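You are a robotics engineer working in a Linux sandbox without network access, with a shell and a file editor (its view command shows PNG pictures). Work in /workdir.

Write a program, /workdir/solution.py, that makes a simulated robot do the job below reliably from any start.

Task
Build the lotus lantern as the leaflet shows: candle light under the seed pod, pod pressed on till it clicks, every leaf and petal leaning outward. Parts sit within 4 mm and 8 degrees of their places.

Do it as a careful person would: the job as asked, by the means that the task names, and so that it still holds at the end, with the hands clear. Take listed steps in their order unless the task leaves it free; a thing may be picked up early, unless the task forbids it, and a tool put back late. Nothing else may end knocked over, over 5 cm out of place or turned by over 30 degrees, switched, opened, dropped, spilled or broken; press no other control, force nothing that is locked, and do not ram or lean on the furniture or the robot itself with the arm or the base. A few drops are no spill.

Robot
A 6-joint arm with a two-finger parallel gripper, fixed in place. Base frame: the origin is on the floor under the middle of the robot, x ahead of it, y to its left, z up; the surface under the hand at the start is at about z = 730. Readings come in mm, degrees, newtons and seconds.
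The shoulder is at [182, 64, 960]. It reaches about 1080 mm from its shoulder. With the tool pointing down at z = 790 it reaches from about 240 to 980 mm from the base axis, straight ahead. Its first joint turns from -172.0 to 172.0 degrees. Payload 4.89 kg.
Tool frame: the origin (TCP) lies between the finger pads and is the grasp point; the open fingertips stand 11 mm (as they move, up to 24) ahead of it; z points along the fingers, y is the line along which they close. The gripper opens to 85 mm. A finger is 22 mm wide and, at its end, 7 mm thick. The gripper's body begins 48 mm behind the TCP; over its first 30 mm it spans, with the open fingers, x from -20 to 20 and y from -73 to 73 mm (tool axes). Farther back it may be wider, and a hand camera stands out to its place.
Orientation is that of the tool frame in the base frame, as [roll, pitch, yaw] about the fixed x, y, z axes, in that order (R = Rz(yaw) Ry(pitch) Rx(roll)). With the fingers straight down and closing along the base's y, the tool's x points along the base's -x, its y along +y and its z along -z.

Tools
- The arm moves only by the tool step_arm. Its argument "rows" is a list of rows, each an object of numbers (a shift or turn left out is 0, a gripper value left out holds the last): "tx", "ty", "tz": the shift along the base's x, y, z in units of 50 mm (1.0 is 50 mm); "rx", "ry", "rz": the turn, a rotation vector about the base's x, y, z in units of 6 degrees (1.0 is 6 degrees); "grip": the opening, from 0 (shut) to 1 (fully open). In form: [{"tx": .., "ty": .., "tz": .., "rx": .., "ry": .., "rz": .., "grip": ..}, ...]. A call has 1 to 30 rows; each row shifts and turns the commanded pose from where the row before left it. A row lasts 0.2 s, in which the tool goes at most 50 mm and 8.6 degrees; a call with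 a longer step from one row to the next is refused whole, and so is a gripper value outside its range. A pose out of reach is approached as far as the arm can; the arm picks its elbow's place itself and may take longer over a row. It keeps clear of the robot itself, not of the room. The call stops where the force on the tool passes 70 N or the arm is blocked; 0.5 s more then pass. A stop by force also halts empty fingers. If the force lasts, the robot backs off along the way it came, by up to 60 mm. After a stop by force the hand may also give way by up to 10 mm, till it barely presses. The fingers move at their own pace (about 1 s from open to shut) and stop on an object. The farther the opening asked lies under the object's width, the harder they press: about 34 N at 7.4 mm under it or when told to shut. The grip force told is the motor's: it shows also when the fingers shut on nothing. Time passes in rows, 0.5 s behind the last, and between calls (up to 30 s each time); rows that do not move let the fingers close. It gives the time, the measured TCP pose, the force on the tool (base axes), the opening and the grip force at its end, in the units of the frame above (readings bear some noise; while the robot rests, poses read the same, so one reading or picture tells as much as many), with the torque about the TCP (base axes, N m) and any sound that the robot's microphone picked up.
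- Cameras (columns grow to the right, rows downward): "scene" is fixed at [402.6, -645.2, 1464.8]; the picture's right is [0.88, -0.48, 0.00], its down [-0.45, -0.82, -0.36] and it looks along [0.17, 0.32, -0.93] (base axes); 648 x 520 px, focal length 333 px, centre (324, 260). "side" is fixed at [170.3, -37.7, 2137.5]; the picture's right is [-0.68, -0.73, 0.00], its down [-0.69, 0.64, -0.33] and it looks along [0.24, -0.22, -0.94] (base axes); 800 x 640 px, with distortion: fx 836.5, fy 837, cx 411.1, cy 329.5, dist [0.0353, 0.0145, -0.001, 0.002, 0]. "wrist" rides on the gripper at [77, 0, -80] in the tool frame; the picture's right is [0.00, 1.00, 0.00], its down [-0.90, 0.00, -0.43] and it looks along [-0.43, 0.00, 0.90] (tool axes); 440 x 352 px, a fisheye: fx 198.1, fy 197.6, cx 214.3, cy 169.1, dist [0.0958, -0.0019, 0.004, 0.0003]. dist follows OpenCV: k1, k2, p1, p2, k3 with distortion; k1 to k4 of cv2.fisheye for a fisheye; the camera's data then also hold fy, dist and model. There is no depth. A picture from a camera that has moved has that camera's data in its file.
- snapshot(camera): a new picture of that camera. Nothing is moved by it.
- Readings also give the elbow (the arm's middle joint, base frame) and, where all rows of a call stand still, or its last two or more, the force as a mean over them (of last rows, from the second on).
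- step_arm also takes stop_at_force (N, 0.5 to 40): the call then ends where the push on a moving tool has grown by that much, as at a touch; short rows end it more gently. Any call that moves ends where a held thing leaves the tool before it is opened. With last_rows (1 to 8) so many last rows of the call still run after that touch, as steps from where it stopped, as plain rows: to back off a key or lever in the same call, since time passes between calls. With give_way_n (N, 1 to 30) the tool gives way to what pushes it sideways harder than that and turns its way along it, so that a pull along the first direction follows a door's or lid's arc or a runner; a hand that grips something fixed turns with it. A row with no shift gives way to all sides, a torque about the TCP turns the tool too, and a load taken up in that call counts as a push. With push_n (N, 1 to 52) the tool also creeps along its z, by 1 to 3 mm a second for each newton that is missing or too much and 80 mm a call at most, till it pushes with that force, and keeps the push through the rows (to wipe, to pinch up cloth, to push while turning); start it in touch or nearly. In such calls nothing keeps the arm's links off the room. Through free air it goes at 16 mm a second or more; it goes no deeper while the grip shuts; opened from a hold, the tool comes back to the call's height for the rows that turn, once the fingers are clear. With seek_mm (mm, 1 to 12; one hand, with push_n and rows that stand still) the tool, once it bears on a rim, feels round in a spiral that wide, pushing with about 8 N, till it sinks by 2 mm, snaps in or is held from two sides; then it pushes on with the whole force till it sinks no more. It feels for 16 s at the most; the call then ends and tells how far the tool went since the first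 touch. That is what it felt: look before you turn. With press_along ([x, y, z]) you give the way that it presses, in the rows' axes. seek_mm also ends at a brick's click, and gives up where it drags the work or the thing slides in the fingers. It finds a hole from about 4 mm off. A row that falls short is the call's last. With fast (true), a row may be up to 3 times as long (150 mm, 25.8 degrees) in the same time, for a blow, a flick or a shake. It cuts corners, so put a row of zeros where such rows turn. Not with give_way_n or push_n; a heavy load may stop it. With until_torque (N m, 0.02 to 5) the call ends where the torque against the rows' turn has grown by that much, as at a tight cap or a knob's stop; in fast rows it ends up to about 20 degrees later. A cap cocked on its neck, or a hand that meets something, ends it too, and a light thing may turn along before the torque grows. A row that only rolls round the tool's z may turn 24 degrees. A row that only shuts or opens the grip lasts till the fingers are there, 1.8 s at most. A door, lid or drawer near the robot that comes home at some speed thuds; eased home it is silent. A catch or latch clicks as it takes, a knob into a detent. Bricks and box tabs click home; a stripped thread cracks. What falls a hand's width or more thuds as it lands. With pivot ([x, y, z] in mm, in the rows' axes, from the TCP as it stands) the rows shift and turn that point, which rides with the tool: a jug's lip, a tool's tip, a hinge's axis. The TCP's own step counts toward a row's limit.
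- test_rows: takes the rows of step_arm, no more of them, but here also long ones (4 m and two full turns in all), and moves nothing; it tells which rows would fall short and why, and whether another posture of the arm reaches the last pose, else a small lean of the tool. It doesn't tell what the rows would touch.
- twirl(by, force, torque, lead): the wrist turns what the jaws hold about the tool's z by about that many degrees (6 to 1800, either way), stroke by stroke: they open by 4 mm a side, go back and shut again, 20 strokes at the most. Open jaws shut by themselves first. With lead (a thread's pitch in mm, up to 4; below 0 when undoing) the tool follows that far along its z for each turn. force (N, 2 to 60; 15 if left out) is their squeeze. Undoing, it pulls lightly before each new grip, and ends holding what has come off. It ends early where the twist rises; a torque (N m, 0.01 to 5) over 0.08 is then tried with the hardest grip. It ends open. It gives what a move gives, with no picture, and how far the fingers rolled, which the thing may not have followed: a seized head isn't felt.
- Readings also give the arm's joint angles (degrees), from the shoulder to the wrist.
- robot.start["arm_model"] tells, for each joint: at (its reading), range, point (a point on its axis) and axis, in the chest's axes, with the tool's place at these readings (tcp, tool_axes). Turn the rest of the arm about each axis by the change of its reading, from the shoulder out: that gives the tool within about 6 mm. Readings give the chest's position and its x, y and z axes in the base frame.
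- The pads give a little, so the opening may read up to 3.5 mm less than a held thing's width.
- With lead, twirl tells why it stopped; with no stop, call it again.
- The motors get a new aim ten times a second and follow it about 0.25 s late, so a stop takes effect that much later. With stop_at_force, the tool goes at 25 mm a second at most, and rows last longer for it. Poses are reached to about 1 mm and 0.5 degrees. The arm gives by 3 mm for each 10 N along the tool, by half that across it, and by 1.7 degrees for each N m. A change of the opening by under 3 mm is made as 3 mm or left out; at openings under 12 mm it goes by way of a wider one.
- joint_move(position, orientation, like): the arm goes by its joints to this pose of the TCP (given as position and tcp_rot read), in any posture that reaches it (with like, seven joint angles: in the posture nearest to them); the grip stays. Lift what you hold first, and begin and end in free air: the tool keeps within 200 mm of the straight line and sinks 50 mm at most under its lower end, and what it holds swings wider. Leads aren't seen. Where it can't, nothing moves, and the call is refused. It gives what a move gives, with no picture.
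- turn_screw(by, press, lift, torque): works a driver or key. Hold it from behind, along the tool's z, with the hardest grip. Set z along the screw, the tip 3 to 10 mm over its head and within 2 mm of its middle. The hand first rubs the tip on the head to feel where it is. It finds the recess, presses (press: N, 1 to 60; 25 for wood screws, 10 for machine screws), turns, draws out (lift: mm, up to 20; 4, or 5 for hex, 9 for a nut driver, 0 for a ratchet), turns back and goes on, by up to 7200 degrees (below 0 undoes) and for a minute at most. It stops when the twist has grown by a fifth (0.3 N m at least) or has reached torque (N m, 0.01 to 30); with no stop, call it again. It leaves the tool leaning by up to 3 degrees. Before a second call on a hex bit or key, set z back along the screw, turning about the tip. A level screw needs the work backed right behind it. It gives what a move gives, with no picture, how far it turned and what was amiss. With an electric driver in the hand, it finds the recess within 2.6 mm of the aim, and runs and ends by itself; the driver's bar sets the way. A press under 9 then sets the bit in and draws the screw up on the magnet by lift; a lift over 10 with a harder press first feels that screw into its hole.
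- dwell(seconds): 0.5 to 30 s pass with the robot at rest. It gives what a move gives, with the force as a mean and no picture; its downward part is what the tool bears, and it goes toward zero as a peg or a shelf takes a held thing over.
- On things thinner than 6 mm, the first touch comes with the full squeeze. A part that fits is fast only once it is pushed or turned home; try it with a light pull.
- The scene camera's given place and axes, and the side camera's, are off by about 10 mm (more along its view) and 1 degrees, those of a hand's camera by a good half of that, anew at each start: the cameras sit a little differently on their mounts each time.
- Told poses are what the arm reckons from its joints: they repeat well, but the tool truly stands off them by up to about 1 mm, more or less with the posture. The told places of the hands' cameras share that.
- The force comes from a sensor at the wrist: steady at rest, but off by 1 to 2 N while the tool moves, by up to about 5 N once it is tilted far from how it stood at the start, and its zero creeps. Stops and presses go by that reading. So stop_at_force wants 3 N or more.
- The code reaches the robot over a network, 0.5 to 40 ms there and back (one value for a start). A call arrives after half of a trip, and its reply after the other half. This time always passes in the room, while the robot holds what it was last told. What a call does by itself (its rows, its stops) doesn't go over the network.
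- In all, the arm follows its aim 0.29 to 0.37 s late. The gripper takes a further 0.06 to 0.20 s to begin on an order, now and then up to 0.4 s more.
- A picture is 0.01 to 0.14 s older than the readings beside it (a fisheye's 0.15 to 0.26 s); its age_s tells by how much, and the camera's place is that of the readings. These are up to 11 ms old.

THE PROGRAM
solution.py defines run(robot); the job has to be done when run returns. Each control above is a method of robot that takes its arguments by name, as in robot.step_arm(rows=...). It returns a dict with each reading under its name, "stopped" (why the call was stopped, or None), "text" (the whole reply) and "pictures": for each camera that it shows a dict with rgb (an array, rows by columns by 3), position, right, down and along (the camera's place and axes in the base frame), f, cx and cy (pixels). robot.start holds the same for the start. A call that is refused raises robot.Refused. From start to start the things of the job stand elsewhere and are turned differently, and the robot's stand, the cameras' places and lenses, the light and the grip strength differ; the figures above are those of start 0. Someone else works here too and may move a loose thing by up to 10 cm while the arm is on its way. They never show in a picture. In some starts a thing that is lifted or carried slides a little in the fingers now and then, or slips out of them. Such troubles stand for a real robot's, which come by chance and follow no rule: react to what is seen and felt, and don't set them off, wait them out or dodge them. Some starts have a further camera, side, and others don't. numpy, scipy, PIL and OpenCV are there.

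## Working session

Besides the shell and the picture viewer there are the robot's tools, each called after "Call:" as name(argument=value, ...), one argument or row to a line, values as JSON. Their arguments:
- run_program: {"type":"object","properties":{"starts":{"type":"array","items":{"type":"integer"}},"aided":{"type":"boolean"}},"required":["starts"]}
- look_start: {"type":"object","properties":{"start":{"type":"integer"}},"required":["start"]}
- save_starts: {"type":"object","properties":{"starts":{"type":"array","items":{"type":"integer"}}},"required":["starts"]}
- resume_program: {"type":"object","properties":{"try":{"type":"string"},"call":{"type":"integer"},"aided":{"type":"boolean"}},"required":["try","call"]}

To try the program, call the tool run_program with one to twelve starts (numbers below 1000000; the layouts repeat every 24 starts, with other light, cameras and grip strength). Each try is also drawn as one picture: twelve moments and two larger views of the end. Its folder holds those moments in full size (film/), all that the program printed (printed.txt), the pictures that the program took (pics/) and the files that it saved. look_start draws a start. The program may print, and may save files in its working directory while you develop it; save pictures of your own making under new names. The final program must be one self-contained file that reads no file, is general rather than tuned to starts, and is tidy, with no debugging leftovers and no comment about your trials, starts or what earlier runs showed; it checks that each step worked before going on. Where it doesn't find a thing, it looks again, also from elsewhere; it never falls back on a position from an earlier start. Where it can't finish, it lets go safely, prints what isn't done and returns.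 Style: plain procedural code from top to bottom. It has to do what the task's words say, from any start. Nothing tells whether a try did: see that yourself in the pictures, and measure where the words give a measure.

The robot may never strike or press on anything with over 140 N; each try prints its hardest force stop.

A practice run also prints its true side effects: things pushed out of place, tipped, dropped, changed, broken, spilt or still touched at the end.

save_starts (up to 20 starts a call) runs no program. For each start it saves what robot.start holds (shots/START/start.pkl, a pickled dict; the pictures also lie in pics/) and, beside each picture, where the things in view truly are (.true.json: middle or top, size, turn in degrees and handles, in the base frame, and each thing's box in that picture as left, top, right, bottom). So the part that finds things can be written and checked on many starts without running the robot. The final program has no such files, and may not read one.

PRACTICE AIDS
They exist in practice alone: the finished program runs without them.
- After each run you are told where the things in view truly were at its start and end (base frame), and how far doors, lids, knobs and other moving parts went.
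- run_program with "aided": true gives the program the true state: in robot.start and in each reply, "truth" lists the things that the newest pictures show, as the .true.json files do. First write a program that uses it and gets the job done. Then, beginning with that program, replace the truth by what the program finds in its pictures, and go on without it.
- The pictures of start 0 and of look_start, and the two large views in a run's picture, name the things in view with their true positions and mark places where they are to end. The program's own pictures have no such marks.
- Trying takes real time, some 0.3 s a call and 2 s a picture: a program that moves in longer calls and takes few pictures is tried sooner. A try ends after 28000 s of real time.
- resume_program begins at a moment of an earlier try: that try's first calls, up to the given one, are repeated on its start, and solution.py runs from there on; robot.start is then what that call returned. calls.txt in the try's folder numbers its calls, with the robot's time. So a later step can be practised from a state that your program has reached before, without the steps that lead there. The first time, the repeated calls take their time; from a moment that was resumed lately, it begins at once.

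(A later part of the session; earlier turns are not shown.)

View /workdir/v/a.png

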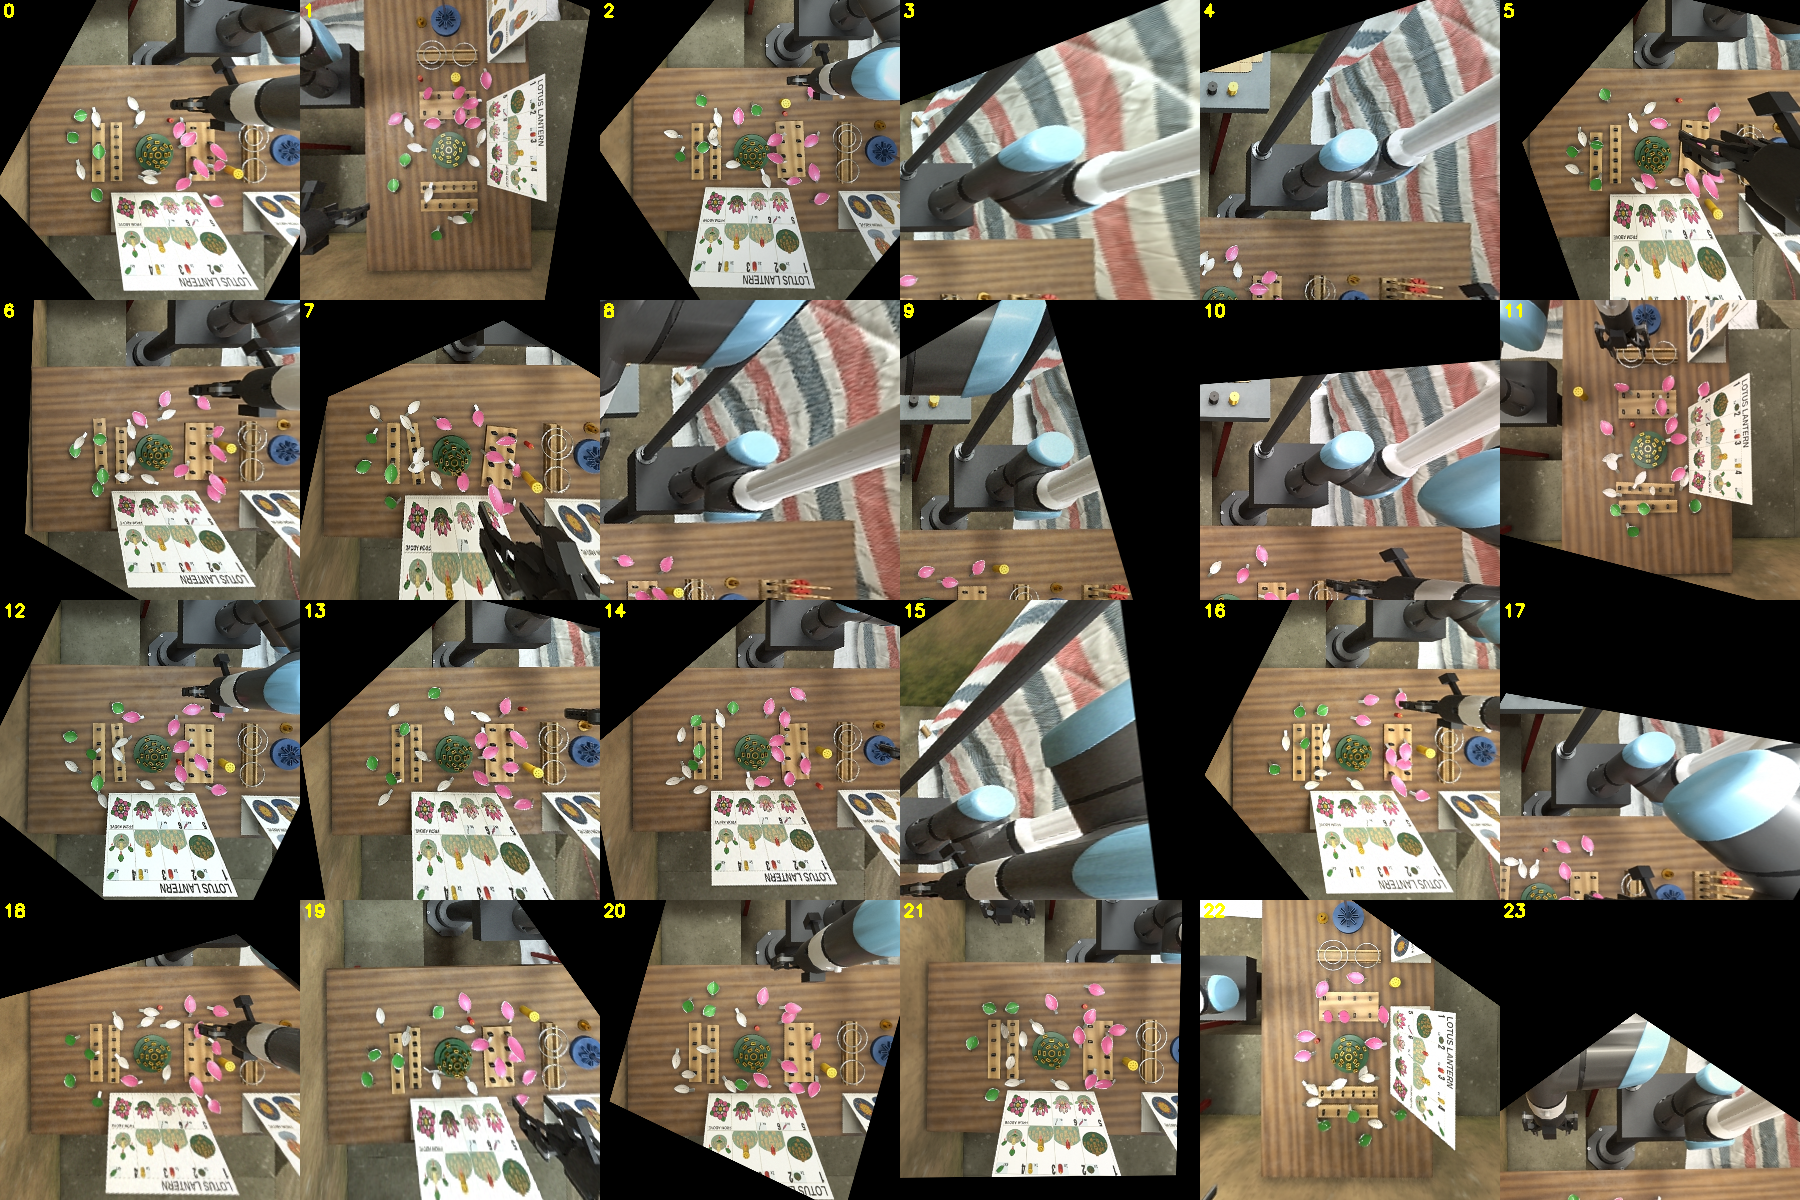

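```bash
cd /workdir && ls -la . dev src runs && cat src/a_geometry.py
```

```text
.:
total 52
drwxr-xr-x  9 agent agent 4096 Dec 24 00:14 .
drwxr-xr-x 22 root  root  4096 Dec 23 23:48 ..
drwxr-xr-x  2 agent agent 4096 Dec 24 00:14 dev
drwxr-xr-x  2 agent agent 4096 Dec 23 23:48 pics
drwxr-xr-x  7 agent agent 4096 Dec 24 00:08 runs
drwxr-xr-x 26 agent agent 4096 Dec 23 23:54 shots
-rw-r--r--  1 agent agent 9071 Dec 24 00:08 solution.py
drwxr-xr-x  2 agent agent 4096 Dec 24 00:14 src
drwxr-xr-x  3 agent agent 4096 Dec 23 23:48 start0
drwxr-xr-x  2 agent agent 4096 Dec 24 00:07 v

dev:
total 224
drwxr-xr-x 2 agent agent   4096 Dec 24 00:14 .
drwxr-xr-x 9 agent agent   4096 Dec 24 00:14 ..
-rw-r--r-- 1 agent agent   3367 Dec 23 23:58 base.py
-rw-r--r-- 1 agent agent   1426 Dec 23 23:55 e1.py
-rw-r--r-- 1 agent agent   1789 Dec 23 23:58 e2.py
-rw-r--r-- 1 agent agent   5704 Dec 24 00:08 e3.py
-rw-r--r-- 1 agent agent   2485 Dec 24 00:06 fitlib.py
-rw-r--r-- 1 agent agent 155008 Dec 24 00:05 mask85.npy
-rw-r--r-- 1 agent agent   1003 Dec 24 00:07 models0.pkl
-rw-r--r-- 1 agent agent    845 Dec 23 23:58 sheet.py
-rw-r--r-- 1 agent agent    707 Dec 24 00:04 t1.py
-rw-r--r-- 1 agent agent   3728 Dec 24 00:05 t2.py
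-rw-r--r-- 1 agent agent    309 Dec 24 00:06 t3.py
-rw-r--r-- 1 agent agent   5939 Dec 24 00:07 t4.py
-rw-r--r-- 1 agent agent   1095 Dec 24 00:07 t5.py
-rw-r--r-- 1 agent agent   1912 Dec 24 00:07 t6.py
-rw-r--r-- 1 agent agent   1292 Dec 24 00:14 t7.py

runs:
total 28
drwxr-xr-x 7 agent agent 4096 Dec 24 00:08 .
drwxr-xr-x 9 agent agent 4096 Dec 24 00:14 ..
drwxr-xr-x 4 agent agent 4096 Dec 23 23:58 003_start0
drwxr-xr-x 4 agent agent 4096 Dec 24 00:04 004_start0
drwxr-xr-x 4 agent agent 4096 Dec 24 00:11 005_start0
drwxr-xr-x 4 agent agent 4096 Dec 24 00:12 005_start24
drwxr-xr-x 4 agent agent 4096 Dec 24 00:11 005_start48

src:
total 12
drwxr-xr-x 2 agent agent 4096 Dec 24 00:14 .
drwxr-xr-x 9 agent agent 4096 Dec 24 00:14 ..
-rw-r--r-- 1 agent agent 3729 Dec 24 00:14 a_geometry.py
"""Builds the lotus lantern: candle light, seed pod, four leaves, eight pink and six white petals.

Lengths are mm, angles degrees, forces N. A pose is a 4 x 4 matrix in the robot's base frame.
"""
import cv2
import numpy as np
from scipy.interpolate import CubicSpline
from scipy.optimize import least_squares
from scipy.spatial import cKDTree
from scipy.spatial.transform import Rotation

UP = np.array([0.0, 0.0, 1.0])


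# ---------------------------------------------------------------- poses

def shift(x=0.0, y=0.0, z=0.0):
    pose = np.eye(4)
    pose[:3, 3] = x, y, z
    return pose


def turn(x=0.0, y=0.0, z=0.0):
    """The turn about a rotation vector."""
    pose = np.eye(4)
    pose[:3, :3] = cv2.Rodrigues(np.radians([float(x), float(y), float(z)]))[0]
    return pose


def inverse(pose):
    return np.linalg.inv(pose)


def apply(pose, points):
    return np.asarray(points, float) @ pose[:3, :3].T + pose[:3, 3]


def unit(vectors):
    return vectors / (np.linalg.norm(vectors, axis=-1, keepdims=True) + 1e-12)


def heading(vector):
    return np.degrees(np.arctan2(vector[1], vector[0]))


def turn_between(a, b):
    return Rotation.from_matrix(b[:3, :3] @ a[:3, :3].T).as_rotvec(degrees=True)


def about(point, motion):
    """The motion, with its turn made about a point."""
    return shift(*point) @ motion @ shift(*-np.asarray(point, float))


def gap(a, b, points):
    """How far apart two poses put the same points, at the most."""
    return np.linalg.norm(apply(a, points) - apply(b, points), axis=-1).max()


def circle(radius, z, count):
    angle = np.arange(count) * 2 * np.pi / count
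    return np.c_[radius * np.cos(angle), radius * np.sin(angle), np.full(count, float(z))]


def grid(*axes):
    return np.stack(np.meshgrid(*axes, indexing="ij"), -1).reshape(-1, len(axes)).astype(float)


# ---------------------------------------------------------------- cameras

def make_view(picture):
    """A picture with its camera's pose; the camera's x is right, y down and z along the view."""
    pose = shift(*picture["position"])
    pose[:3, :3] = Rotation.from_matrix(np.c_[picture["right"], picture["down"], picture["along"]]).as_matrix()
    return {"rgb": np.asarray(picture["rgb"]), "pose": pose, "dist": picture.get("dist"),
            "fisheye": picture.get("model") == "fisheye",
            "focal": np.array([picture["f"], picture.get("fy", picture["f"])]),
            "centre": np.array([picture["cx"], picture["cy"]])}


def project(view, points, pose=None):
    """Pixels (column, row) of points in the base frame."""
    pose = view["pose"] if pose is None else pose
    seen = (points - pose[:3, 3]) @ pose[:3, :3]
    flat, depth, k = seen[..., :2], seen[..., 2], view["dist"]
    if view["fisheye"]:
        radius = np.hypot(flat[..., 0], flat[..., 1]) + 1e-9
        angle = np.arctan2(radius, depth)
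        a2 = angle * angle
        scale = angle * (1 + a2 * (k[0] + a2 * (k[1] + a2 * (k[2] + a2 * k[3])))) / radius
    else:
        scale = 1 / np.maximum(depth, 1.0)
        if k is not None:
            r2 = np.minimum((flat ** 2).sum(-1) * scale ** 2, 2.0)
            scale = scale * (1 + r2 * (k[0] + r2 * (k[1] + r2 * k[4])))
    return flat * scale[..., None] * view["focal"] + view["centre"]


def sample(image, pixels):
    """The image's values at pixels, zero outside it."""
    flat = np.clip(pixels.reshape(-1, 2), -9, 9999).astype(np.float32)
    count = len(flat)
    padded = np.zeros((-(-count // 512) * 512 or 512, 2), np.float32)
    padded[:count] = flat
    values = cv2.remap(image, padded.reshape(-1, 512, 2), None, cv2.INTER_LINEAR)
    return values.reshape((-1,) + image.shape[2:])[:count].reshape(pixels.shape[:-1] + image.shape[2:])
```

```bash
cd /workdir && cat dev/base.py dev/fitlib.py dev/sheet.py
```

```text
import numpy as np, cv2, pickle, time, os, sys
from scipy.spatial.transform import Rotation as Rot

def cam_axes(p):
    M=np.array([p['right'],p['down'],p['along']],float)
    u,_,vt=np.linalg.svd(M)
    return u@vt

def project(p,P):
    Q=(np.asarray(P,float)-p['position'])@cam_axes(p).T
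    fx=p['f']; fy=p.get('fy',fx)
    if p.get('model')=='fisheye':
        r=np.hypot(Q[...,0],Q[...,1])+1e-9
        t=np.arctan2(r,Q[...,2]); k=p['dist']; t2=t*t
        s=t*(1+t2*(k[0]+t2*(k[1]+t2*(k[2]+t2*k[3]))))/r
        x=Q[...,0]*s; y=Q[...,1]*s
    else:
        z=np.maximum(Q[...,2],1e-3)
        x=Q[...,0]/z; y=Q[...,1]/z
        if p.get('dist') is not None:
            k1,k2,p1,p2,k3=p['dist']; r2=x*x+y*y
            s=1+r2*(k1+r2*(k2+r2*k3))
            x,y=x*s+2*p1*x*y+p2*(r2+2*x*x), y*s+p1*(r2+2*y*y)+2*p2*x*y
    return np.stack([fx*x+p['cx'],fy*y+p['cy']],-1)

def rays(p,uv):
    uv=np.asarray(uv,float)
    fx=p['f']; fy=p.get('fy',fx)
    x=(uv[...,0]-p['cx'])/fx; y=(uv[...,1]-p['cy'])/fy
    if p.get('model')=='fisheye':
        d=np.hypot(x,y)+1e-9; k=p['dist']; t=d.copy()
        for _ in range(20):
            t2=t*t; t=d/(1+t2*(k[0]+t2*(k[1]+t2*(k[2]+t2*k[3]))))
        Q=np.stack([x/d*np.sin(t),y/d*np.sin(t),np.cos(t)],-1)
    else:
        if p.get('dist') is not None:
            k1,k2,p1,p2,k3=p['dist']; x0,y0=x,y
            for _ in range(10):
                r2=x*x+y*y; s=1+r2*(k1+r2*(k2+r2*k3))
                x,y=(x0-2*p1*x*y-p2*(r2+2*x*x))/s,(y0-p1*(r2+2*y*y)-2*p2*x*y)/s
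        Q=np.stack([x,y,np.ones_like(x)],-1); Q/=np.linalg.norm(Q,axis=-1,keepdims=True)
    return Q@cam_axes(p)

def on_plane(p,uv,z):
    d=rays(p,uv); o=np.asarray(p['position'],float)
    return o+d*((z-o[2])/d[...,2:3])

def toolR(az,tilt=0):
    """camera side points to azimuth az (deg); positive tilt lifts the camera side."""
    R0=np.array([[1,0,0],[0,-1,0],[0,0,-1.]])
    return Rot.from_euler('z',az,degrees=True).as_matrix()@Rot.from_euler('y',-tilt,degrees=True).as_matrix()@R0

class Arm:
    def __init__(s,robot):
        s.r=robot; s.last=robot.start; s.sync(); s.log=[]
    def sync(s):
        s.p=np.array(s.last['position'],float); s.R=Rot.from_euler('xyz',s.last['tcp_rot'],degrees=True).as_matrix()
    def go(s,p,R=None,grip=None,step=40,turn=8,hold=0,**kw):
        R=s.R if R is None else R
        s.sync()
        d=np.asarray(p,float)-s.p; w=Rot.from_matrix(R@s.R.T).as_rotvec(degrees=True)
        n=int(max(1,np.ceil(np.linalg.norm(d)/step),np.ceil(np.linalg.norm(w)/turn)))
        row=dict(zip(['tx','ty','tz','rx','ry','rz'],[float(v) for v in np.r_[d/50/n,w/6/n]]))
        if grip is not None: row['grip']=grip/85
        rows=[row]*n+[{'tx':0}]*hold
        for i in range(0,len(rows),30):
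            s.last=s.r.step_arm(rows=rows[i:i+30],**kw)
            if s.last['stopped']: break
        if s.last['stopped']: print('stopped',s.last['stopped'],s.last['position'],s.last['contact_force']); s.sync()
        else: s.p=np.asarray(p,float); s.R=R
        return s.last
    def grip(s,w):
        s.last=s.r.step_arm(rows=[{'grip':w/85}]); return s.last
    def snap(s,cam='wrist',tag=''):
        r=s.r.snapshot(camera=cam); r['tag']=tag; r['state']={k:v for k,v in s.last.items() if k!='pictures'}; s.log.append(r); return r['pictures'][cam]
    def save(s):
        pickle.dump(s.log,open('log.pkl','wb'))
from base import *
from scipy.optimize import least_squares
from scipy.ndimage import map_coordinates
from sheet import sheet
def corrected(p,h):
    q=dict(p); A=cam_axes(p)
    q['position']=p['position']+A.T@h[:3]
    A2=Rot.from_rotvec(h[3:6],degrees=True).as_matrix()@A
    q['right'],q['down'],q['along']=A2
    if len(h)>6:
        q['f']=p['f']*(1+h[6]/100); q['fy']=p['fy']*(1+h[6]/100); q['cx']=p['cx']+h[7]; q['cy']=p['cy']+h[8]
    return q
def sample(im,uv):
    return cv2.remap(im,uv[...,0].astype(np.float32),uv[...,1].astype(np.float32),cv2.INTER_CUBIC,borderMode=cv2.BORDER_REPLICATE)
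def edge_search(p,feat,X,T,N,rng,mask=None,minv=0):
    """feat falls along N"""
    u=project(p,X); t=project(p,X+T*.1)-u; n=np.c_[-t[:,1],t[:,0]]; n/=np.linalg.norm(n,axis=1,keepdims=True)+1e-12
    n*=np.sign(((project(p,X+N*.1)-u)*n).sum(1))[:,None]
    s=np.arange(-rng,rng+.01,.125)
    g=sample(feat,u[:,None]+n[:,None]*(s[None,:,None]-.5))-sample(feat,u[:,None]+n[:,None]*(s[None,:,None]+.5))
    k=g.argmax(1); v=g.max(1); ok=(k>0)&(k<len(s)-1)&(v>minv)
    q=u+n*s[k][:,None]
    ok&=(q[:,0]>2)&(q[:,1]>2)&(q[:,0]<437)&(q[:,1]<349)
    if mask is not None: ok&=mask[np.clip(q[:,1],0,351).astype(int),np.clip(q[:,0],0,439).astype(int)]
    return q,n,ok
def overlay(p,Xs,scale=3,crop=None,col=(0,255,255)):
    im=cv2.resize(p['rgb'],None,fx=scale,fy=scale,interpolation=cv2.INTER_CUBIC)
    u=(project(p,Xs)+.5)*scale-.5
    for a in u:
        if abs(a).max()<1e4: cv2.circle(im,(int(round(a[0])),int(round(a[1]))),1,col,-1)
    if crop:
        c=u.mean(0); im=cv2.getRectSubPix(im,crop,(float(int(c[0])),float(int(c[1]))))
    return im
A0=np.array([[0,1,0],[-.9025,0,-.4307],[-.4307,0,.9025]])
def load(run):
    L=pickle.load(open(f'runs/{run}/log.pkl','rb')); P=[]
    for l in L:
        p=list(l['pictures'].values())[0]; s=l['state']; R=Rot.from_euler('xyz',s['tcp_rot'],degrees=True).as_matrix()
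        if 'wrist' in l['pictures']:
            p['position']=s['position']+R@[77,0,-79.7]; p['right'],p['down'],p['along']=A0@R.T
        p['R']=R;p['tcp']=np.array(s['position']);p['w']=s['gripper_width'];p['tag']=l['tag'];p['truth']=l.get('truth'); P.append(p)
    return P
def tri(obs):
    A=0;b=0
    for p,uv in obs:
        d=rays(p,np.array(uv)); M=np.eye(3)-np.outer(d,d); A=A+M;b=b+M@p['position']
    return np.linalg.solve(A,b)
def crop(p,X,w,h):
    c=np.round(project(p,np.array(X,float))); return cv2.getRectSubPix(p['rgb'],(w,h),(c[0]+.5,c[1]+.5))
import sys,pickle,cv2,numpy as np
def sheet(ims,cols,name,scale=1,labels=None):
    out=[]
    for i,im in enumerate(ims):
        im=np.ascontiguousarray(cv2.resize(im,None,fx=scale,fy=scale,interpolation=cv2.INTER_CUBIC if scale>=1 else cv2.INTER_AREA)[...,::-1])
        if out and im.shape!=out[0].shape: im=cv2.resize(im,out[0].shape[1::-1])
        cv2.putText(im,str(labels[i] if labels else i),(3,16),0,.55,(0,255,255),2); out.append(im)
    while len(out)%cols: out.append(out[0]*0)
    cv2.imwrite(name,np.vstack([np.hstack(out[i:i+cols]) for i in range(0,len(out),cols)]))
if __name__=='__main__':
    L=pickle.load(open(sys.argv[1]+'/log.pkl','rb'))
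    idx=eval(sys.argv[2])
    sheet([list(L[i]['pictures'].values())[0]['rgb'] for i in idx],int(sys.argv[3]),'v/a.png',float(sys.argv[4]),[f"{i} {L[i].get('tag','')}" for i in idx])
```

```bash
cd /workdir && cat dev/t2.py dev/t4.py dev/t7.py dev/e3.py
```

```text
import sys; sys.path.insert(0,'dev')
from fitlib import *
L=pickle.load(open('runs/004_start0/log.pkl','rb'))
P=[l['pictures']['wrist'] for l in L]
med=np.percentile(np.array([p['rgb'].max(2) for p in P[:60]]),85,axis=0)
mask=cv2.erode((med>115).astype(np.uint8),np.ones((7,7)))>0
np.save('dev/mask85.npy',mask)
if len(sys.argv)>1:
    A0=np.array([[0,1,0],[-.9025,0,-.4307],[-.4307,0,.9025]])
    for l,p in zip(L,P):
        s=l['state']; R=Rot.from_euler('xyz',s['tcp_rot'],degrees=True).as_matrix()
        p['position']=s['position']+R@[77,0,-79.7]; p['right'],p['down'],p['along']=A0@R.T
def model(m):
    x,y,yaw,r1,r2,r3,z1,z2,z3,z4,ph1,ph3,ao,bo,ai,bi,ro,ri=m
    X=[];T=[];N=[]
    for n,r,z,ph in ((4,r1,z1,ph1),(8,r2,z2,0),(6,r3,z3,ph3)):
        for k in range(n):
            a=np.radians(yaw+ph+360*k/n); e=np.array([np.cos(a),np.sin(a),0]); f=np.array([-e[1],e[0],0]); c=np.array([x,y,z])+r*e
            for A,B,sg in ((ao,bo,1),(ai,bi,-1)):
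                for s in (-1,1):
                    for t in (-.6,0,.6): X.append(c+s*B*e+t*A*f);T.append(f);N.append(sg*s*e)
                    for t in (-.3,.3): X.append(c+s*A*f+t*B*e);T.append(e);N.append(sg*s*f)
    for a in np.linspace(0,2*np.pi,24,endpoint=False):
        e=np.array([np.cos(a),np.sin(a),0]); f=np.array([-e[1],e[0],0])
        for r,sg in ((ro,1),(ri,-1)): X.append([x,y,z4]+r*e);T.append(f);N.append(sg*e)
    return np.array(X),np.array(T),np.array(N)
def tri(obs):
    A=0;b=0
    for p,uv in obs:
        d=rays(p,np.array(uv)/2.2); M=np.eye(3)-np.outer(d,d); A=A+M;b=b+M@p['position']
    return np.linalg.solve(A,b)
for a,b in (((463,316),(482,522)),((687,211),(515,299)),((604,174),(440,380)),((527,211),(433,465)),((587,322),(537,463))): print(tri([(P[2],a),(P[8],b)]))
V=list(range(11))
F={i:(P[i]['rgb'].astype(np.float32)@np.array([1,0,-.5],np.float32)) for i in V}
from scipy.optimize import minimize
m=np.array([624,-335,0,70,52,32,756,766,776,776,22.5,30,10,5.5,7.5,3,14,10.]);h=np.zeros(9)
# coarse: socket hole centroids
C={}
for i in V:
    im=P[i]['rgb'].astype(float); g=((im[...,0]>1.0*im[...,1])&(im[...,2]<.45*im[...,0])&(im[...,0]>70)).astype(np.uint8)
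    n,lab,st,ce=cv2.connectedComponentsWithStats(1-g,connectivity=4)
    C[i]=np.array([ce[k] for k in range(1,n) if 25<st[k,4]<1500 and im[lab==k].mean()<60])
def cen(m):
    X=model(m)[0]; return np.vstack([X[:360].reshape(18,20,3).mean(1),X[360:].mean(0)])
def r0(v):
    mm=m.copy(); mm[:12]=v[:12]; X=cen(mm); out=[]
    for i in V:
        u=project(corrected(P[i],v[12:]),X); d=C[i][:,None]-u[None]; k=np.linalg.norm(d,axis=2).argmin(1); out.append(d[np.arange(len(k)),k].ravel())
    return np.r_[np.concatenate(out),v[12:]*.05]
m[:2]=tri([(P[2],(463,316)),(P[8],(482,522))])[:2]
v=np.r_[m[:12],h[:6]]
for fs in (8,3,1): o=least_squares(r0,v,loss='cauchy',f_scale=fs); v=o.x; print(np.round(v,2),np.median(abs(o.fun)))
m[:12]=v[:12];h[:6]=v[12:]
for rng,nh in ((2.5,6),(1.5,6),(1.5,6),(1.5,9)):
    X,T,N=model(m); O={i:edge_search(corrected(P[i],h),F[i],X,T,N,rng,mask,15) for i in V}
    def res(v):
        X=model(v[:18])[0]
        return np.concatenate([((project(corrected(P[i],v[18:]),X)-O[i][0])*O[i][1]).sum(1)[O[i][2]] for i in V]+[v[18:]*.05])
    o=least_squares(res,np.r_[m,h[:nh]],loss='cauchy',f_scale=.4); m=o.x[:18];h[:nh]=o.x[18:]
    print(np.round(m,2).tolist(),np.round(h,2),np.median(abs(o.fun)),len(o.fun))
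    X=model(m)[0]
    if nh==6:
      for i in V:
        f=lambda d:((project(corrected(P[i],h),X+d)-O[i][0])*O[i][1]).sum(1)[O[i][2]]
        print(np.round(least_squares(f,np.zeros(3),loss='cauchy',f_scale=.4).x,2),end='')
      print()
sheet([overlay(corrected(P[i],h),model(m)[0],4,(950,950)) for i in (2,5)],2,'v/a.png')
import sys; sys.path.insert(0,'dev')
from fitlib import *
from scipy.interpolate import CubicSpline
P=load('004_start0'); mask=np.load('dev/mask85.npy')
dz=float(sys.argv[1]);h=np.array([1.93,-6.63+dz*.4307,2.14-dz*.9025,.22,.04,-.27])
P=[corrected(p,h) for p in P]
def cp(i,X,col,row,uv):
    c=np.round(project(load.raw[i],np.array(X,float)))
    return P[i],(np.array(uv)-[480*col,390*row]+.5)/3-.5+c+.5-[79.5,64.5]
load.raw=load('004_start0')
W=[399,-427,742];G=[451,-695,742];K=[401,-41,742]
pts={'white':(tri([cp(14,W,1,0,(503,201)),cp(16,W,2,0,(1193,345)),cp(33,W,3,0,(1466,199))]),tri([cp(14,W,1,0,(820,204)),cp(16,W,2,0,(1192,110)),cp(11,W,0,0,(230,285))])),
 'green':(tri([cp(19,G,1,1,(876,569)),cp(21,G,2,1,(1186,412)),cp(17,G,0,1,(233,690))]),tri([cp(19,G,1,1,(610,614)),cp(21,G,2,1,(1186,692)),cp(17,G,0,1,(233,532))])),
 'pink':(tri([cp(27,K,1,2,(930,967)),cp(24,K,0,2,(232,1124))]),tri([cp(27,K,1,2,(568,993)),cp(24,K,0,2,(230,868)),cp(29,K,2,2,(1191,1100))]))}
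S=np.array([0,.04,.12,.25,.42,.6,.78,.92,1])
def model(m,n=40):
    jx,jz,lam,Lc=m[:4]; w=CubicSpline(S,np.r_[m[4:12],0.3]); a=m[12:15]; b=m[15:19]; r,tw,tt=m[19:22]
    c=np.array([np.sin(np.radians(lam)),0,np.cos(np.radians(lam))]); nr=np.array([c[2],0,-c[0]]); y=np.array([0,1.,0]); J=np.array([jx,0,jz])
    def rim(s,sg): return J+np.outer(s*Lc,c)+np.outer(4*s*(1-s)*np.polyval(a,2*s-1),nr)+np.outer(sg*w(s),y)
    def mid(s): return J+np.outer(s*Lc,c)+np.outer(b[3]+4*s*(1-s)*np.polyval(b[:3],2*s-1),nr)
    s=np.linspace(.15,.985,n)**1.6
    Xr=np.vstack([rim(s,1),rim(s,-1)]);Tr=np.vstack([rim(s+.001,1),rim(s+.001,-1)])-Xr; Nr=Xr-(J+.45*Lc*c)
    s=np.linspace(.08,.92,20); Xm=mid(s);Tm=mid(s+.001)-Xm
    return Xr,Tr/np.linalg.norm(Tr,axis=1,keepdims=True),Nr/30,Xm,Tm/np.linalg.norm(Tm,axis=1,keepdims=True)
def tabpts(m,cam):
    jz=m[1];tw,tt=m[20:22];X=[];T=[];N=[]
    fx=np.sign(cam[0])
    for sg in (1,-1):
        x=-fx*tt if cam[1]*sg>tw else fx*tt
        for z in np.linspace(2,jz-4,6): X.append([x,sg*tw,z]);T.append([0,0,1]);N.append([0,sg,0])
    x=-fx*tt if cam[2]<0 else fx*tt
    for y in np.linspace(-4,4,5): X.append([x,y,0]);T.append([0,1,0]);N.append([0,0,-1])
    return np.array(X,float),np.array(T,float),np.array(N,float)
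def prof(p,X,T,N,rng):
    u=project(p,X); t=project(p,X+T*.1)-u; n=np.c_[-t[:,1],t[:,0]]; n/=np.linalg.norm(n,axis=1,keepdims=True)+1e-12
    if N is not None: n*=np.sign(((project(p,X+N*.1)-u)*n).sum(1))[:,None]
    s=np.arange(-rng,rng+.01,.125); im=p['rgb'].astype(np.float32)
    at=lambda o: sample(im,u[:,None]+n[:,None]*(s[None,:,None]+np.reshape(o,(-1,1,1))))
    return u,n,s,at
def pick(u,n,s,g,minv):
    k=g.argmax(1); q=u+n*s[k][:,None]; ok=(k>0)&(k<len(s)-1)&(g.max(1)>minv)&mask[np.clip(q[:,1],0,351).astype(int),np.clip(q[:,0],0,439).astype(int)]
    return q,n,ok
def pose(v): return Rot.from_euler('ZYX',v[3:],degrees=True).as_matrix(),v[:3]
ims=[];out={}
for kind,V,yaw,tilt,W2,Lt,ws in (('white',[11,12,13,14,15,16,33,36],-146,72,19.5,26,[.25,.45,.7,.92,1,.88,.58,.25]),('green',[17,18,19,20,21,22,23,43,42],101,43,27.5,26,[.2,.33,.55,.8,1,.95,.65,.28]),('pink',[24,25,26,27,28,29,30],44,58,26.5,26,[.22,.45,.7,.92,1,.88,.58,.25])):
    R,_=pose(np.r_[0,0,0,yaw,tilt,0]); tip,J=pts[kind]; d=R.T@(tip-J); print(kind,tip,J,d)
    m=np.r_[0,Lt,np.degrees(np.arctan2(d[0],d[2])),np.linalg.norm(d),np.array(ws)*W2,0,0,2,0,0,5,0,.8,6.5,2]
    v=np.r_[J-R@[0,0,Lt],yaw,tilt,0]; m0=m.copy()
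    for rng in (5,4,3,3,2,1.5,1.5):
        R,t=pose(v); Xr,Tr,Nr,Xm,Tm=model(m); O={}
        for i in V:
            p=P[i]; X=Xr@R.T+t; k=200/np.linalg.norm(X-p['position'],axis=1)
            u,n,s,at=prof(p,X,Tr@R.T,Nr@R.T,rng); r=m[19]*k
            ge=lambda o:np.linalg.norm(at(o+.5)-at(o-.5),axis=2)
            if kind=='white':
                f=lambda o:at(o)@np.array([-.3,0,1],np.float32); oi=None
                oo=pick(u+n*r[:,None],n,s,f(r-.5)-f(r+.5),8)
            else:
                wv=np.array([1,-1.4,.4] if kind=='pink' else [-.8,1,-.2],np.float32)
                f=lambda o:(at(o)@wv)/(at(o).mean(2)+30)
                oi=pick(u-n*r[:,None],n,s,f(-r-.5)-f(-r+.5),.05)
                f=lambda o:at(o)@np.array([0,.5,.5],np.float32)
                oo=pick(u+n*r[:,None],n,s,f(r-.5)-f(r+.5),15)
            u,n,s,at=prof(p,Xm@R.T+t,Tm@R.T,None,rng)
            om=pick(u,n,s,np.linalg.norm(2*at(0)-at(1.5)-at(-1.5),axis=2)-np.linalg.norm(at(1.5)-at(-1.5),axis=2),20)
            cam=R.T@(p['position']-t); Xt,Tt,Nt=tabpts(m,cam)
            u,n,s,at=prof(p,Xt@R.T+t,Tt@R.T,Nt@R.T,rng*1.3)
            ot=pick(u,n,s,np.linalg.norm(at(.5)-at(-.5),axis=2),14)
            if kind=='white': ot[2][[0,1,2,6,7,8,12,13,14,15,16]]=False
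            O[i]=(oi,oo,om,ot,cam,k)
        def res(z):
            m=z[6:-1];R,t=pose(z[:6]); Xr,_,_,Xm,_=model(m); e=[]
            for i in V:
                oi,oo,om,ot,cam,k=O[i]; p=dict(P[i]); p['position']=p['position']-z[-1]*p['R'][:,2]; u=project(p,Xr@R.T+t)
                if oi: e.append((((u-oi[0])*oi[1]).sum(1)-m[19]*k)[oi[2]])
                e.append((((u-oo[0])*oo[1]).sum(1)+m[19]*k)[oo[2]])
                e.append(((project(p,Xm@R.T+t)-om[0])*om[1]).sum(1)[om[2]])
                e.append(((project(p,tabpts(m,cam)[0]@R.T+t)-ot[0])*ot[1]).sum(1)[ot[2]])
            pr=[m[0]*1,(z[4]-tilt)*2,(m[4]-5)*1]+([(m[19]-.8)*100,(m[1]-26)*2,(m[21]-2)*2] if kind=='white' else [])
            return np.r_[np.concatenate(e),(m-m0)*.03,pr]
        o=least_squares(res,np.r_[v,m,0],loss='soft_l1',f_scale=.3,max_nfev=12); v=o.x[:6];m=o.x[6:-1]
    print(np.round(v,2).tolist(),np.round(m,2).tolist(),np.median(abs(o.fun)),'dz',o.x[-1])
    R,t=pose(v); Xr,_,_,Xm,_=model(m); out[kind]=(v,m)
    print('bbox',Xr.min(0),Xr.max(0))
    for i in V[0],V[2],V[4],V[-1]: ims.append(overlay(P[i],np.vstack([Xr,Xm,tabpts(m,O[i][4])[0]])@R.T+t,3,(480,420),(0,0,255)))
sheet(ims,4,'v/a.png'); pickle.dump(out,open('dev/models0.pkl','wb'))
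import sys,pickle; sys.path.insert(0,'dev')
from sheet import sheet
exec(open('src/a_geometry.py').read())
ims=[]
for i in range(24):
    s=pickle.load(open(f'shots/{i}/start.pkl','rb')); row=[]
    for cam in ('scene','side','wrist'):
        v=make_view(s['pictures'][cam]); ax=np.arange(-1100,1100,4.); G=grid(ax,ax,[755]).reshape(len(ax),len(ax),3)
        im=sample(v['rgb'],project(v,G)).astype(np.float32)
        L=np.log(im+8); gr=L[...,1]-L[...,0]; gb=L[...,1]-L[...,2]; seen=(im.sum(2)>60)&(np.linalg.norm(G[...,:2]-s['position'][:2],axis=2)<500)
        m=((gr>np.median(gr[seen])+.3)&(gb>np.median(gb[seen])-.3)&(im.sum(2)>30)).astype(np.float32)
        k=np.hypot(*np.mgrid[-30:31,-30:31])*4; K=(k<84)/(k<84).sum()-((k>98)&(k<120))/((k>98)&(k<120)).sum()
        sc=cv2.filter2D(m,-1,K); 
        for j in range(2):
            a=np.unravel_index(sc.argmax(),sc.shape); row.append((int(ax[a[0]]),int(ax[a[1]]),round(float(sc.max()),2)) if j==0 else round(float(sc.max()),2)); 
            if j==0 and cam=='scene': c=G[a]; vv=v
            sc[np.linalg.norm(G-G[a],axis=2)<120]=-1
    print(i,row,s['pictures']['scene'].get('model'))
    ax=np.arange(-750,750,5.); ims.append(sample(vv['rgb'],project(vv,grid(ax+c[0],ax+c[1],[730]).reshape(300,300,3))))
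sheet(ims,6,'v/a.png')
def st(r,tag=''):
    print(tag,r['time_s'],r['position'],r['tcp_rot'],r.get('mean force',r['contact_force']),r['torque'],r['gripper_width'],r['grip_force'],r['stopped'] or '',[l for l in r['text'].split('\n') if 'sound' in l or 'heard' in l],flush=True)
def Ry(a): return Rot.from_euler('y',a,degrees=True).as_matrix()
def Rz(a): return Rot.from_euler('z',a,degrees=True).as_matrix()
def run(robot):
    a=Arm(robot); n=int(os.getcwd().split('start')[-1]); print('begin',time.time()%10000)
    def rel(d,n=1,hold=0,**kw):
        a.last=robot.step_arm(rows=[dict(tx=d[0]/50/n,ty=d[1]/50/n,tz=d[2]/50/n)]*n+[{'tx':0}]*hold,**kw); a.sync(); return a.last
    if n==0:
        # pinch of the standing pink
        for sock,s,ang in (([582,-65.2],.62,33),([654,-145.3],.45,38)):
            o=np.array(sock+[742.]); Rp=Ry(3); lam=np.radians(39.5); c=np.array([np.sin(lam),0,np.cos(lam)]); nr=np.array([c[2],0,-c[0]])
            q=o+Rp@(np.array([.7,0,26.3])+85.5*s*c+(1.5+7.75*4*s*(1-s))*nr)
            z=-Ry(ang)[:,2]; x=np.array([0,1.,0]); R=np.c_[x,np.cross(z,x),z]; p=q-24*z
            a.go(p-z*70+[0,0,60],R,grip=20); a.go(p-z*60); st(a.go(p,step=15,hold=1),'at'); a.snap(tag='pre')
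            st(a.grip(0),'shut'); st(robot.dwell(seconds=.5)); a.snap(tag='shut')
            st(rel([0,0,8],2,2),'lift'); st(rel([0,0,10],2,2),'lift'); a.snap(tag='lift')
            st(rel([0,0,-22],11,stop_at_force=4),'down'); a.snap(tag='down')
            if s>.5:
                st(rel([0,0,p[2]+17-a.p[2]],2),'lift')
                for ax in (0,1):
                    for k in range(5):
                        st(rel(np.eye(3)[ax]*.6),'side'); st(rel([0,0,-8],8,stop_at_force=3),'probe'); rel([0,0,p[2]+17-a.p[2]],2)
                    rel(np.eye(3)[ax]*-3)
                a.snap(tag='after'); rel([4,0,0])
                for k in range(5): st(rel([0,0,-1.5],1,1),'press')
                a.snap(tag='pressed'); rel([0,0,p[2]+17-a.p[2]],2); a.snap(tag='after'); rel([-4,0,0]); st(rel([0,0,-22],11,stop_at_force=4),'down')
            a.grip(20); a.go(p-z*60); a.snap(tag='left')
    if n==24:
        for kind,o,yaw,tilt,lam,Lc,nn,W,ss in (('green',[457.83,-734.43,732.19],100.8,43,64,65.2,-1.8,58,(.2,.8,.5)),('pink',[361.74,-78.24,732.5],45,58,39.3,85.5,3.7,56,(.15,.8,.65,.42)),('white',[714-50*np.cos(.314),-690-50*np.sin(.314),733],18,72,19.3,76,4.8,42,(.15,.8,.42))):
            Rp=Rz(yaw)@Ry(tilt); lam=np.radians(lam); c=np.array([np.sin(lam),0,np.cos(lam)]); nr=np.array([c[2],0,-c[0]])
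            R=toolR(yaw+180) if kind!='green' else toolR(yaw)
            a.go([o[0],o[1],880],R,grip=W+14)
            for s in ss[::-1]+ss[-1:]:
                q=o+Rp@(np.array([0,0,26.5])+Lc*s*c+nn*nr); p=np.r_[q[:2],756]
                a.go(p+[0,0,25]); st(a.go(p,step=10),f'{kind} {s}')
                if s==ss[-1]: a.snap(tag='pre'); st(a.grip(W-3),'soft')
                st(a.grip(0),'shut'); a.snap(tag=f'shut{s}')
                a.grip(W+14)
            a.grip(0); rel([0,0,30],2); a.snap(tag='lift')
            a.go([p[0],p[1],870]); Rr=toolR(180,-25) if kind!='green' else toolR(0,25)
            a.go([420,-330,870],toolR(100)); a.go([440,-520,870],Rr); a.go([410,-540,815]); a.snap(tag='tilted')
            st(rel([0,0,-60],20,stop_at_force=3),'touch'); a.snap(tag='touch')
            for k in range(3): st(rel([0,0,-1.5],1,1),'press')
            a.snap(tag='pressed'); a.go([410,-540,830]); a.go([p[0],p[1],870],R); a.go(p+[0,0,8]); a.grip(W+14); a.go(p+[0,0,100])
    if n==48:
        a.go([474.1,-253.2,850],toolR(90),grip=40); st(a.go([474.1,-253.2,764],step=15))
        for k in range(2): st(rel([0,0,0]),'zero')
        for ax in range(3):
            for d in (.25,.25,.25,.25,-.25,-.25,-.25,-.25): st(rel(np.eye(3)[ax]*d),f'{ax} {d}')
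        a.snap(tag='pre'); st(a.grip(0),'shut'); a.go([474.1,-253.2,860]); a.snap(tag='candle')
        a.go([629.9,-330,860],toolR(120)); st(a.go([629.9,-330,820],step=10),'over'); a.snap(tag='over')
        st(rel([0,0,-25],12,stop_at_force=4),'down'); a.snap(tag='down')
        if a.p[2]>811: r=robot.step_arm(rows=[{'tx':0}]*3,push_n=8,seek_mm=3); print(r['text']); a.last=r
        st(a.grip(32)); a.go([629.9,-330,880]); a.snap(tag='placed')
        a.go([715.4,34.8,880],toolR(90),grip=64); st(a.go([715.4,34.8,786],step=15)); a.snap(tag='pre'); st(a.grip(0),'shut')
        a.go([715.4,34.8,930]); a.snap(tag='pod'); a.go([629.9,-330,930],toolR(120)); st(a.go([629.9,-330,845],step=15),'over'); a.snap(tag='over')
        st(rel([0,0,-25],12,stop_at_force=4),'down'); a.snap(tag='down')
        for k in range(10):
            st(rel([0,0,-1.5],1,1),'press')
            if a.last['contact_force'][2]>32: break
        print(a.last['text']); a.snap(tag='pressed')
        for k in range(7):
            st(rel([0,0,2],1,1),'pull')
            if a.last['contact_force'][2]<-3: break
        a.grip(60); a.go([629.9,-330,900]); a.snap(tag='placed')
        # heights, and whether rack and base stand fast
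        a.go([630,-330,900],toolR(180),grip=0)
        for xy,z in (([630-56,-330],800),([553,-310],778),([530,-515],772)):
            a.go(xy+[860]); a.go(xy+[z+2],step=20); st(rel([0,0,-16],8,stop_at_force=3),'height'); a.go(xy+[860])
        a.go([530,-478,860]); a.go([530,-478,757],step=20); a.snap(tag='rack0')
        for k in range(6): st(rel([0,-1.5,0],1,1),'push rack')
        a.snap(tag='rack1'); a.go([530,-470,800]); a.go([630,-435,800]); a.go([630,-435,757],step=20); a.snap(tag='base0')
        for k in range(7):
            st(rel([0,1.5,0],1,1),'push base')
            if a.last['contact_force'][1]<-9: break
        a.snap(tag='base1'); a.go([630,-440,860])
    a.save(); print('end',time.time()%10000)
```

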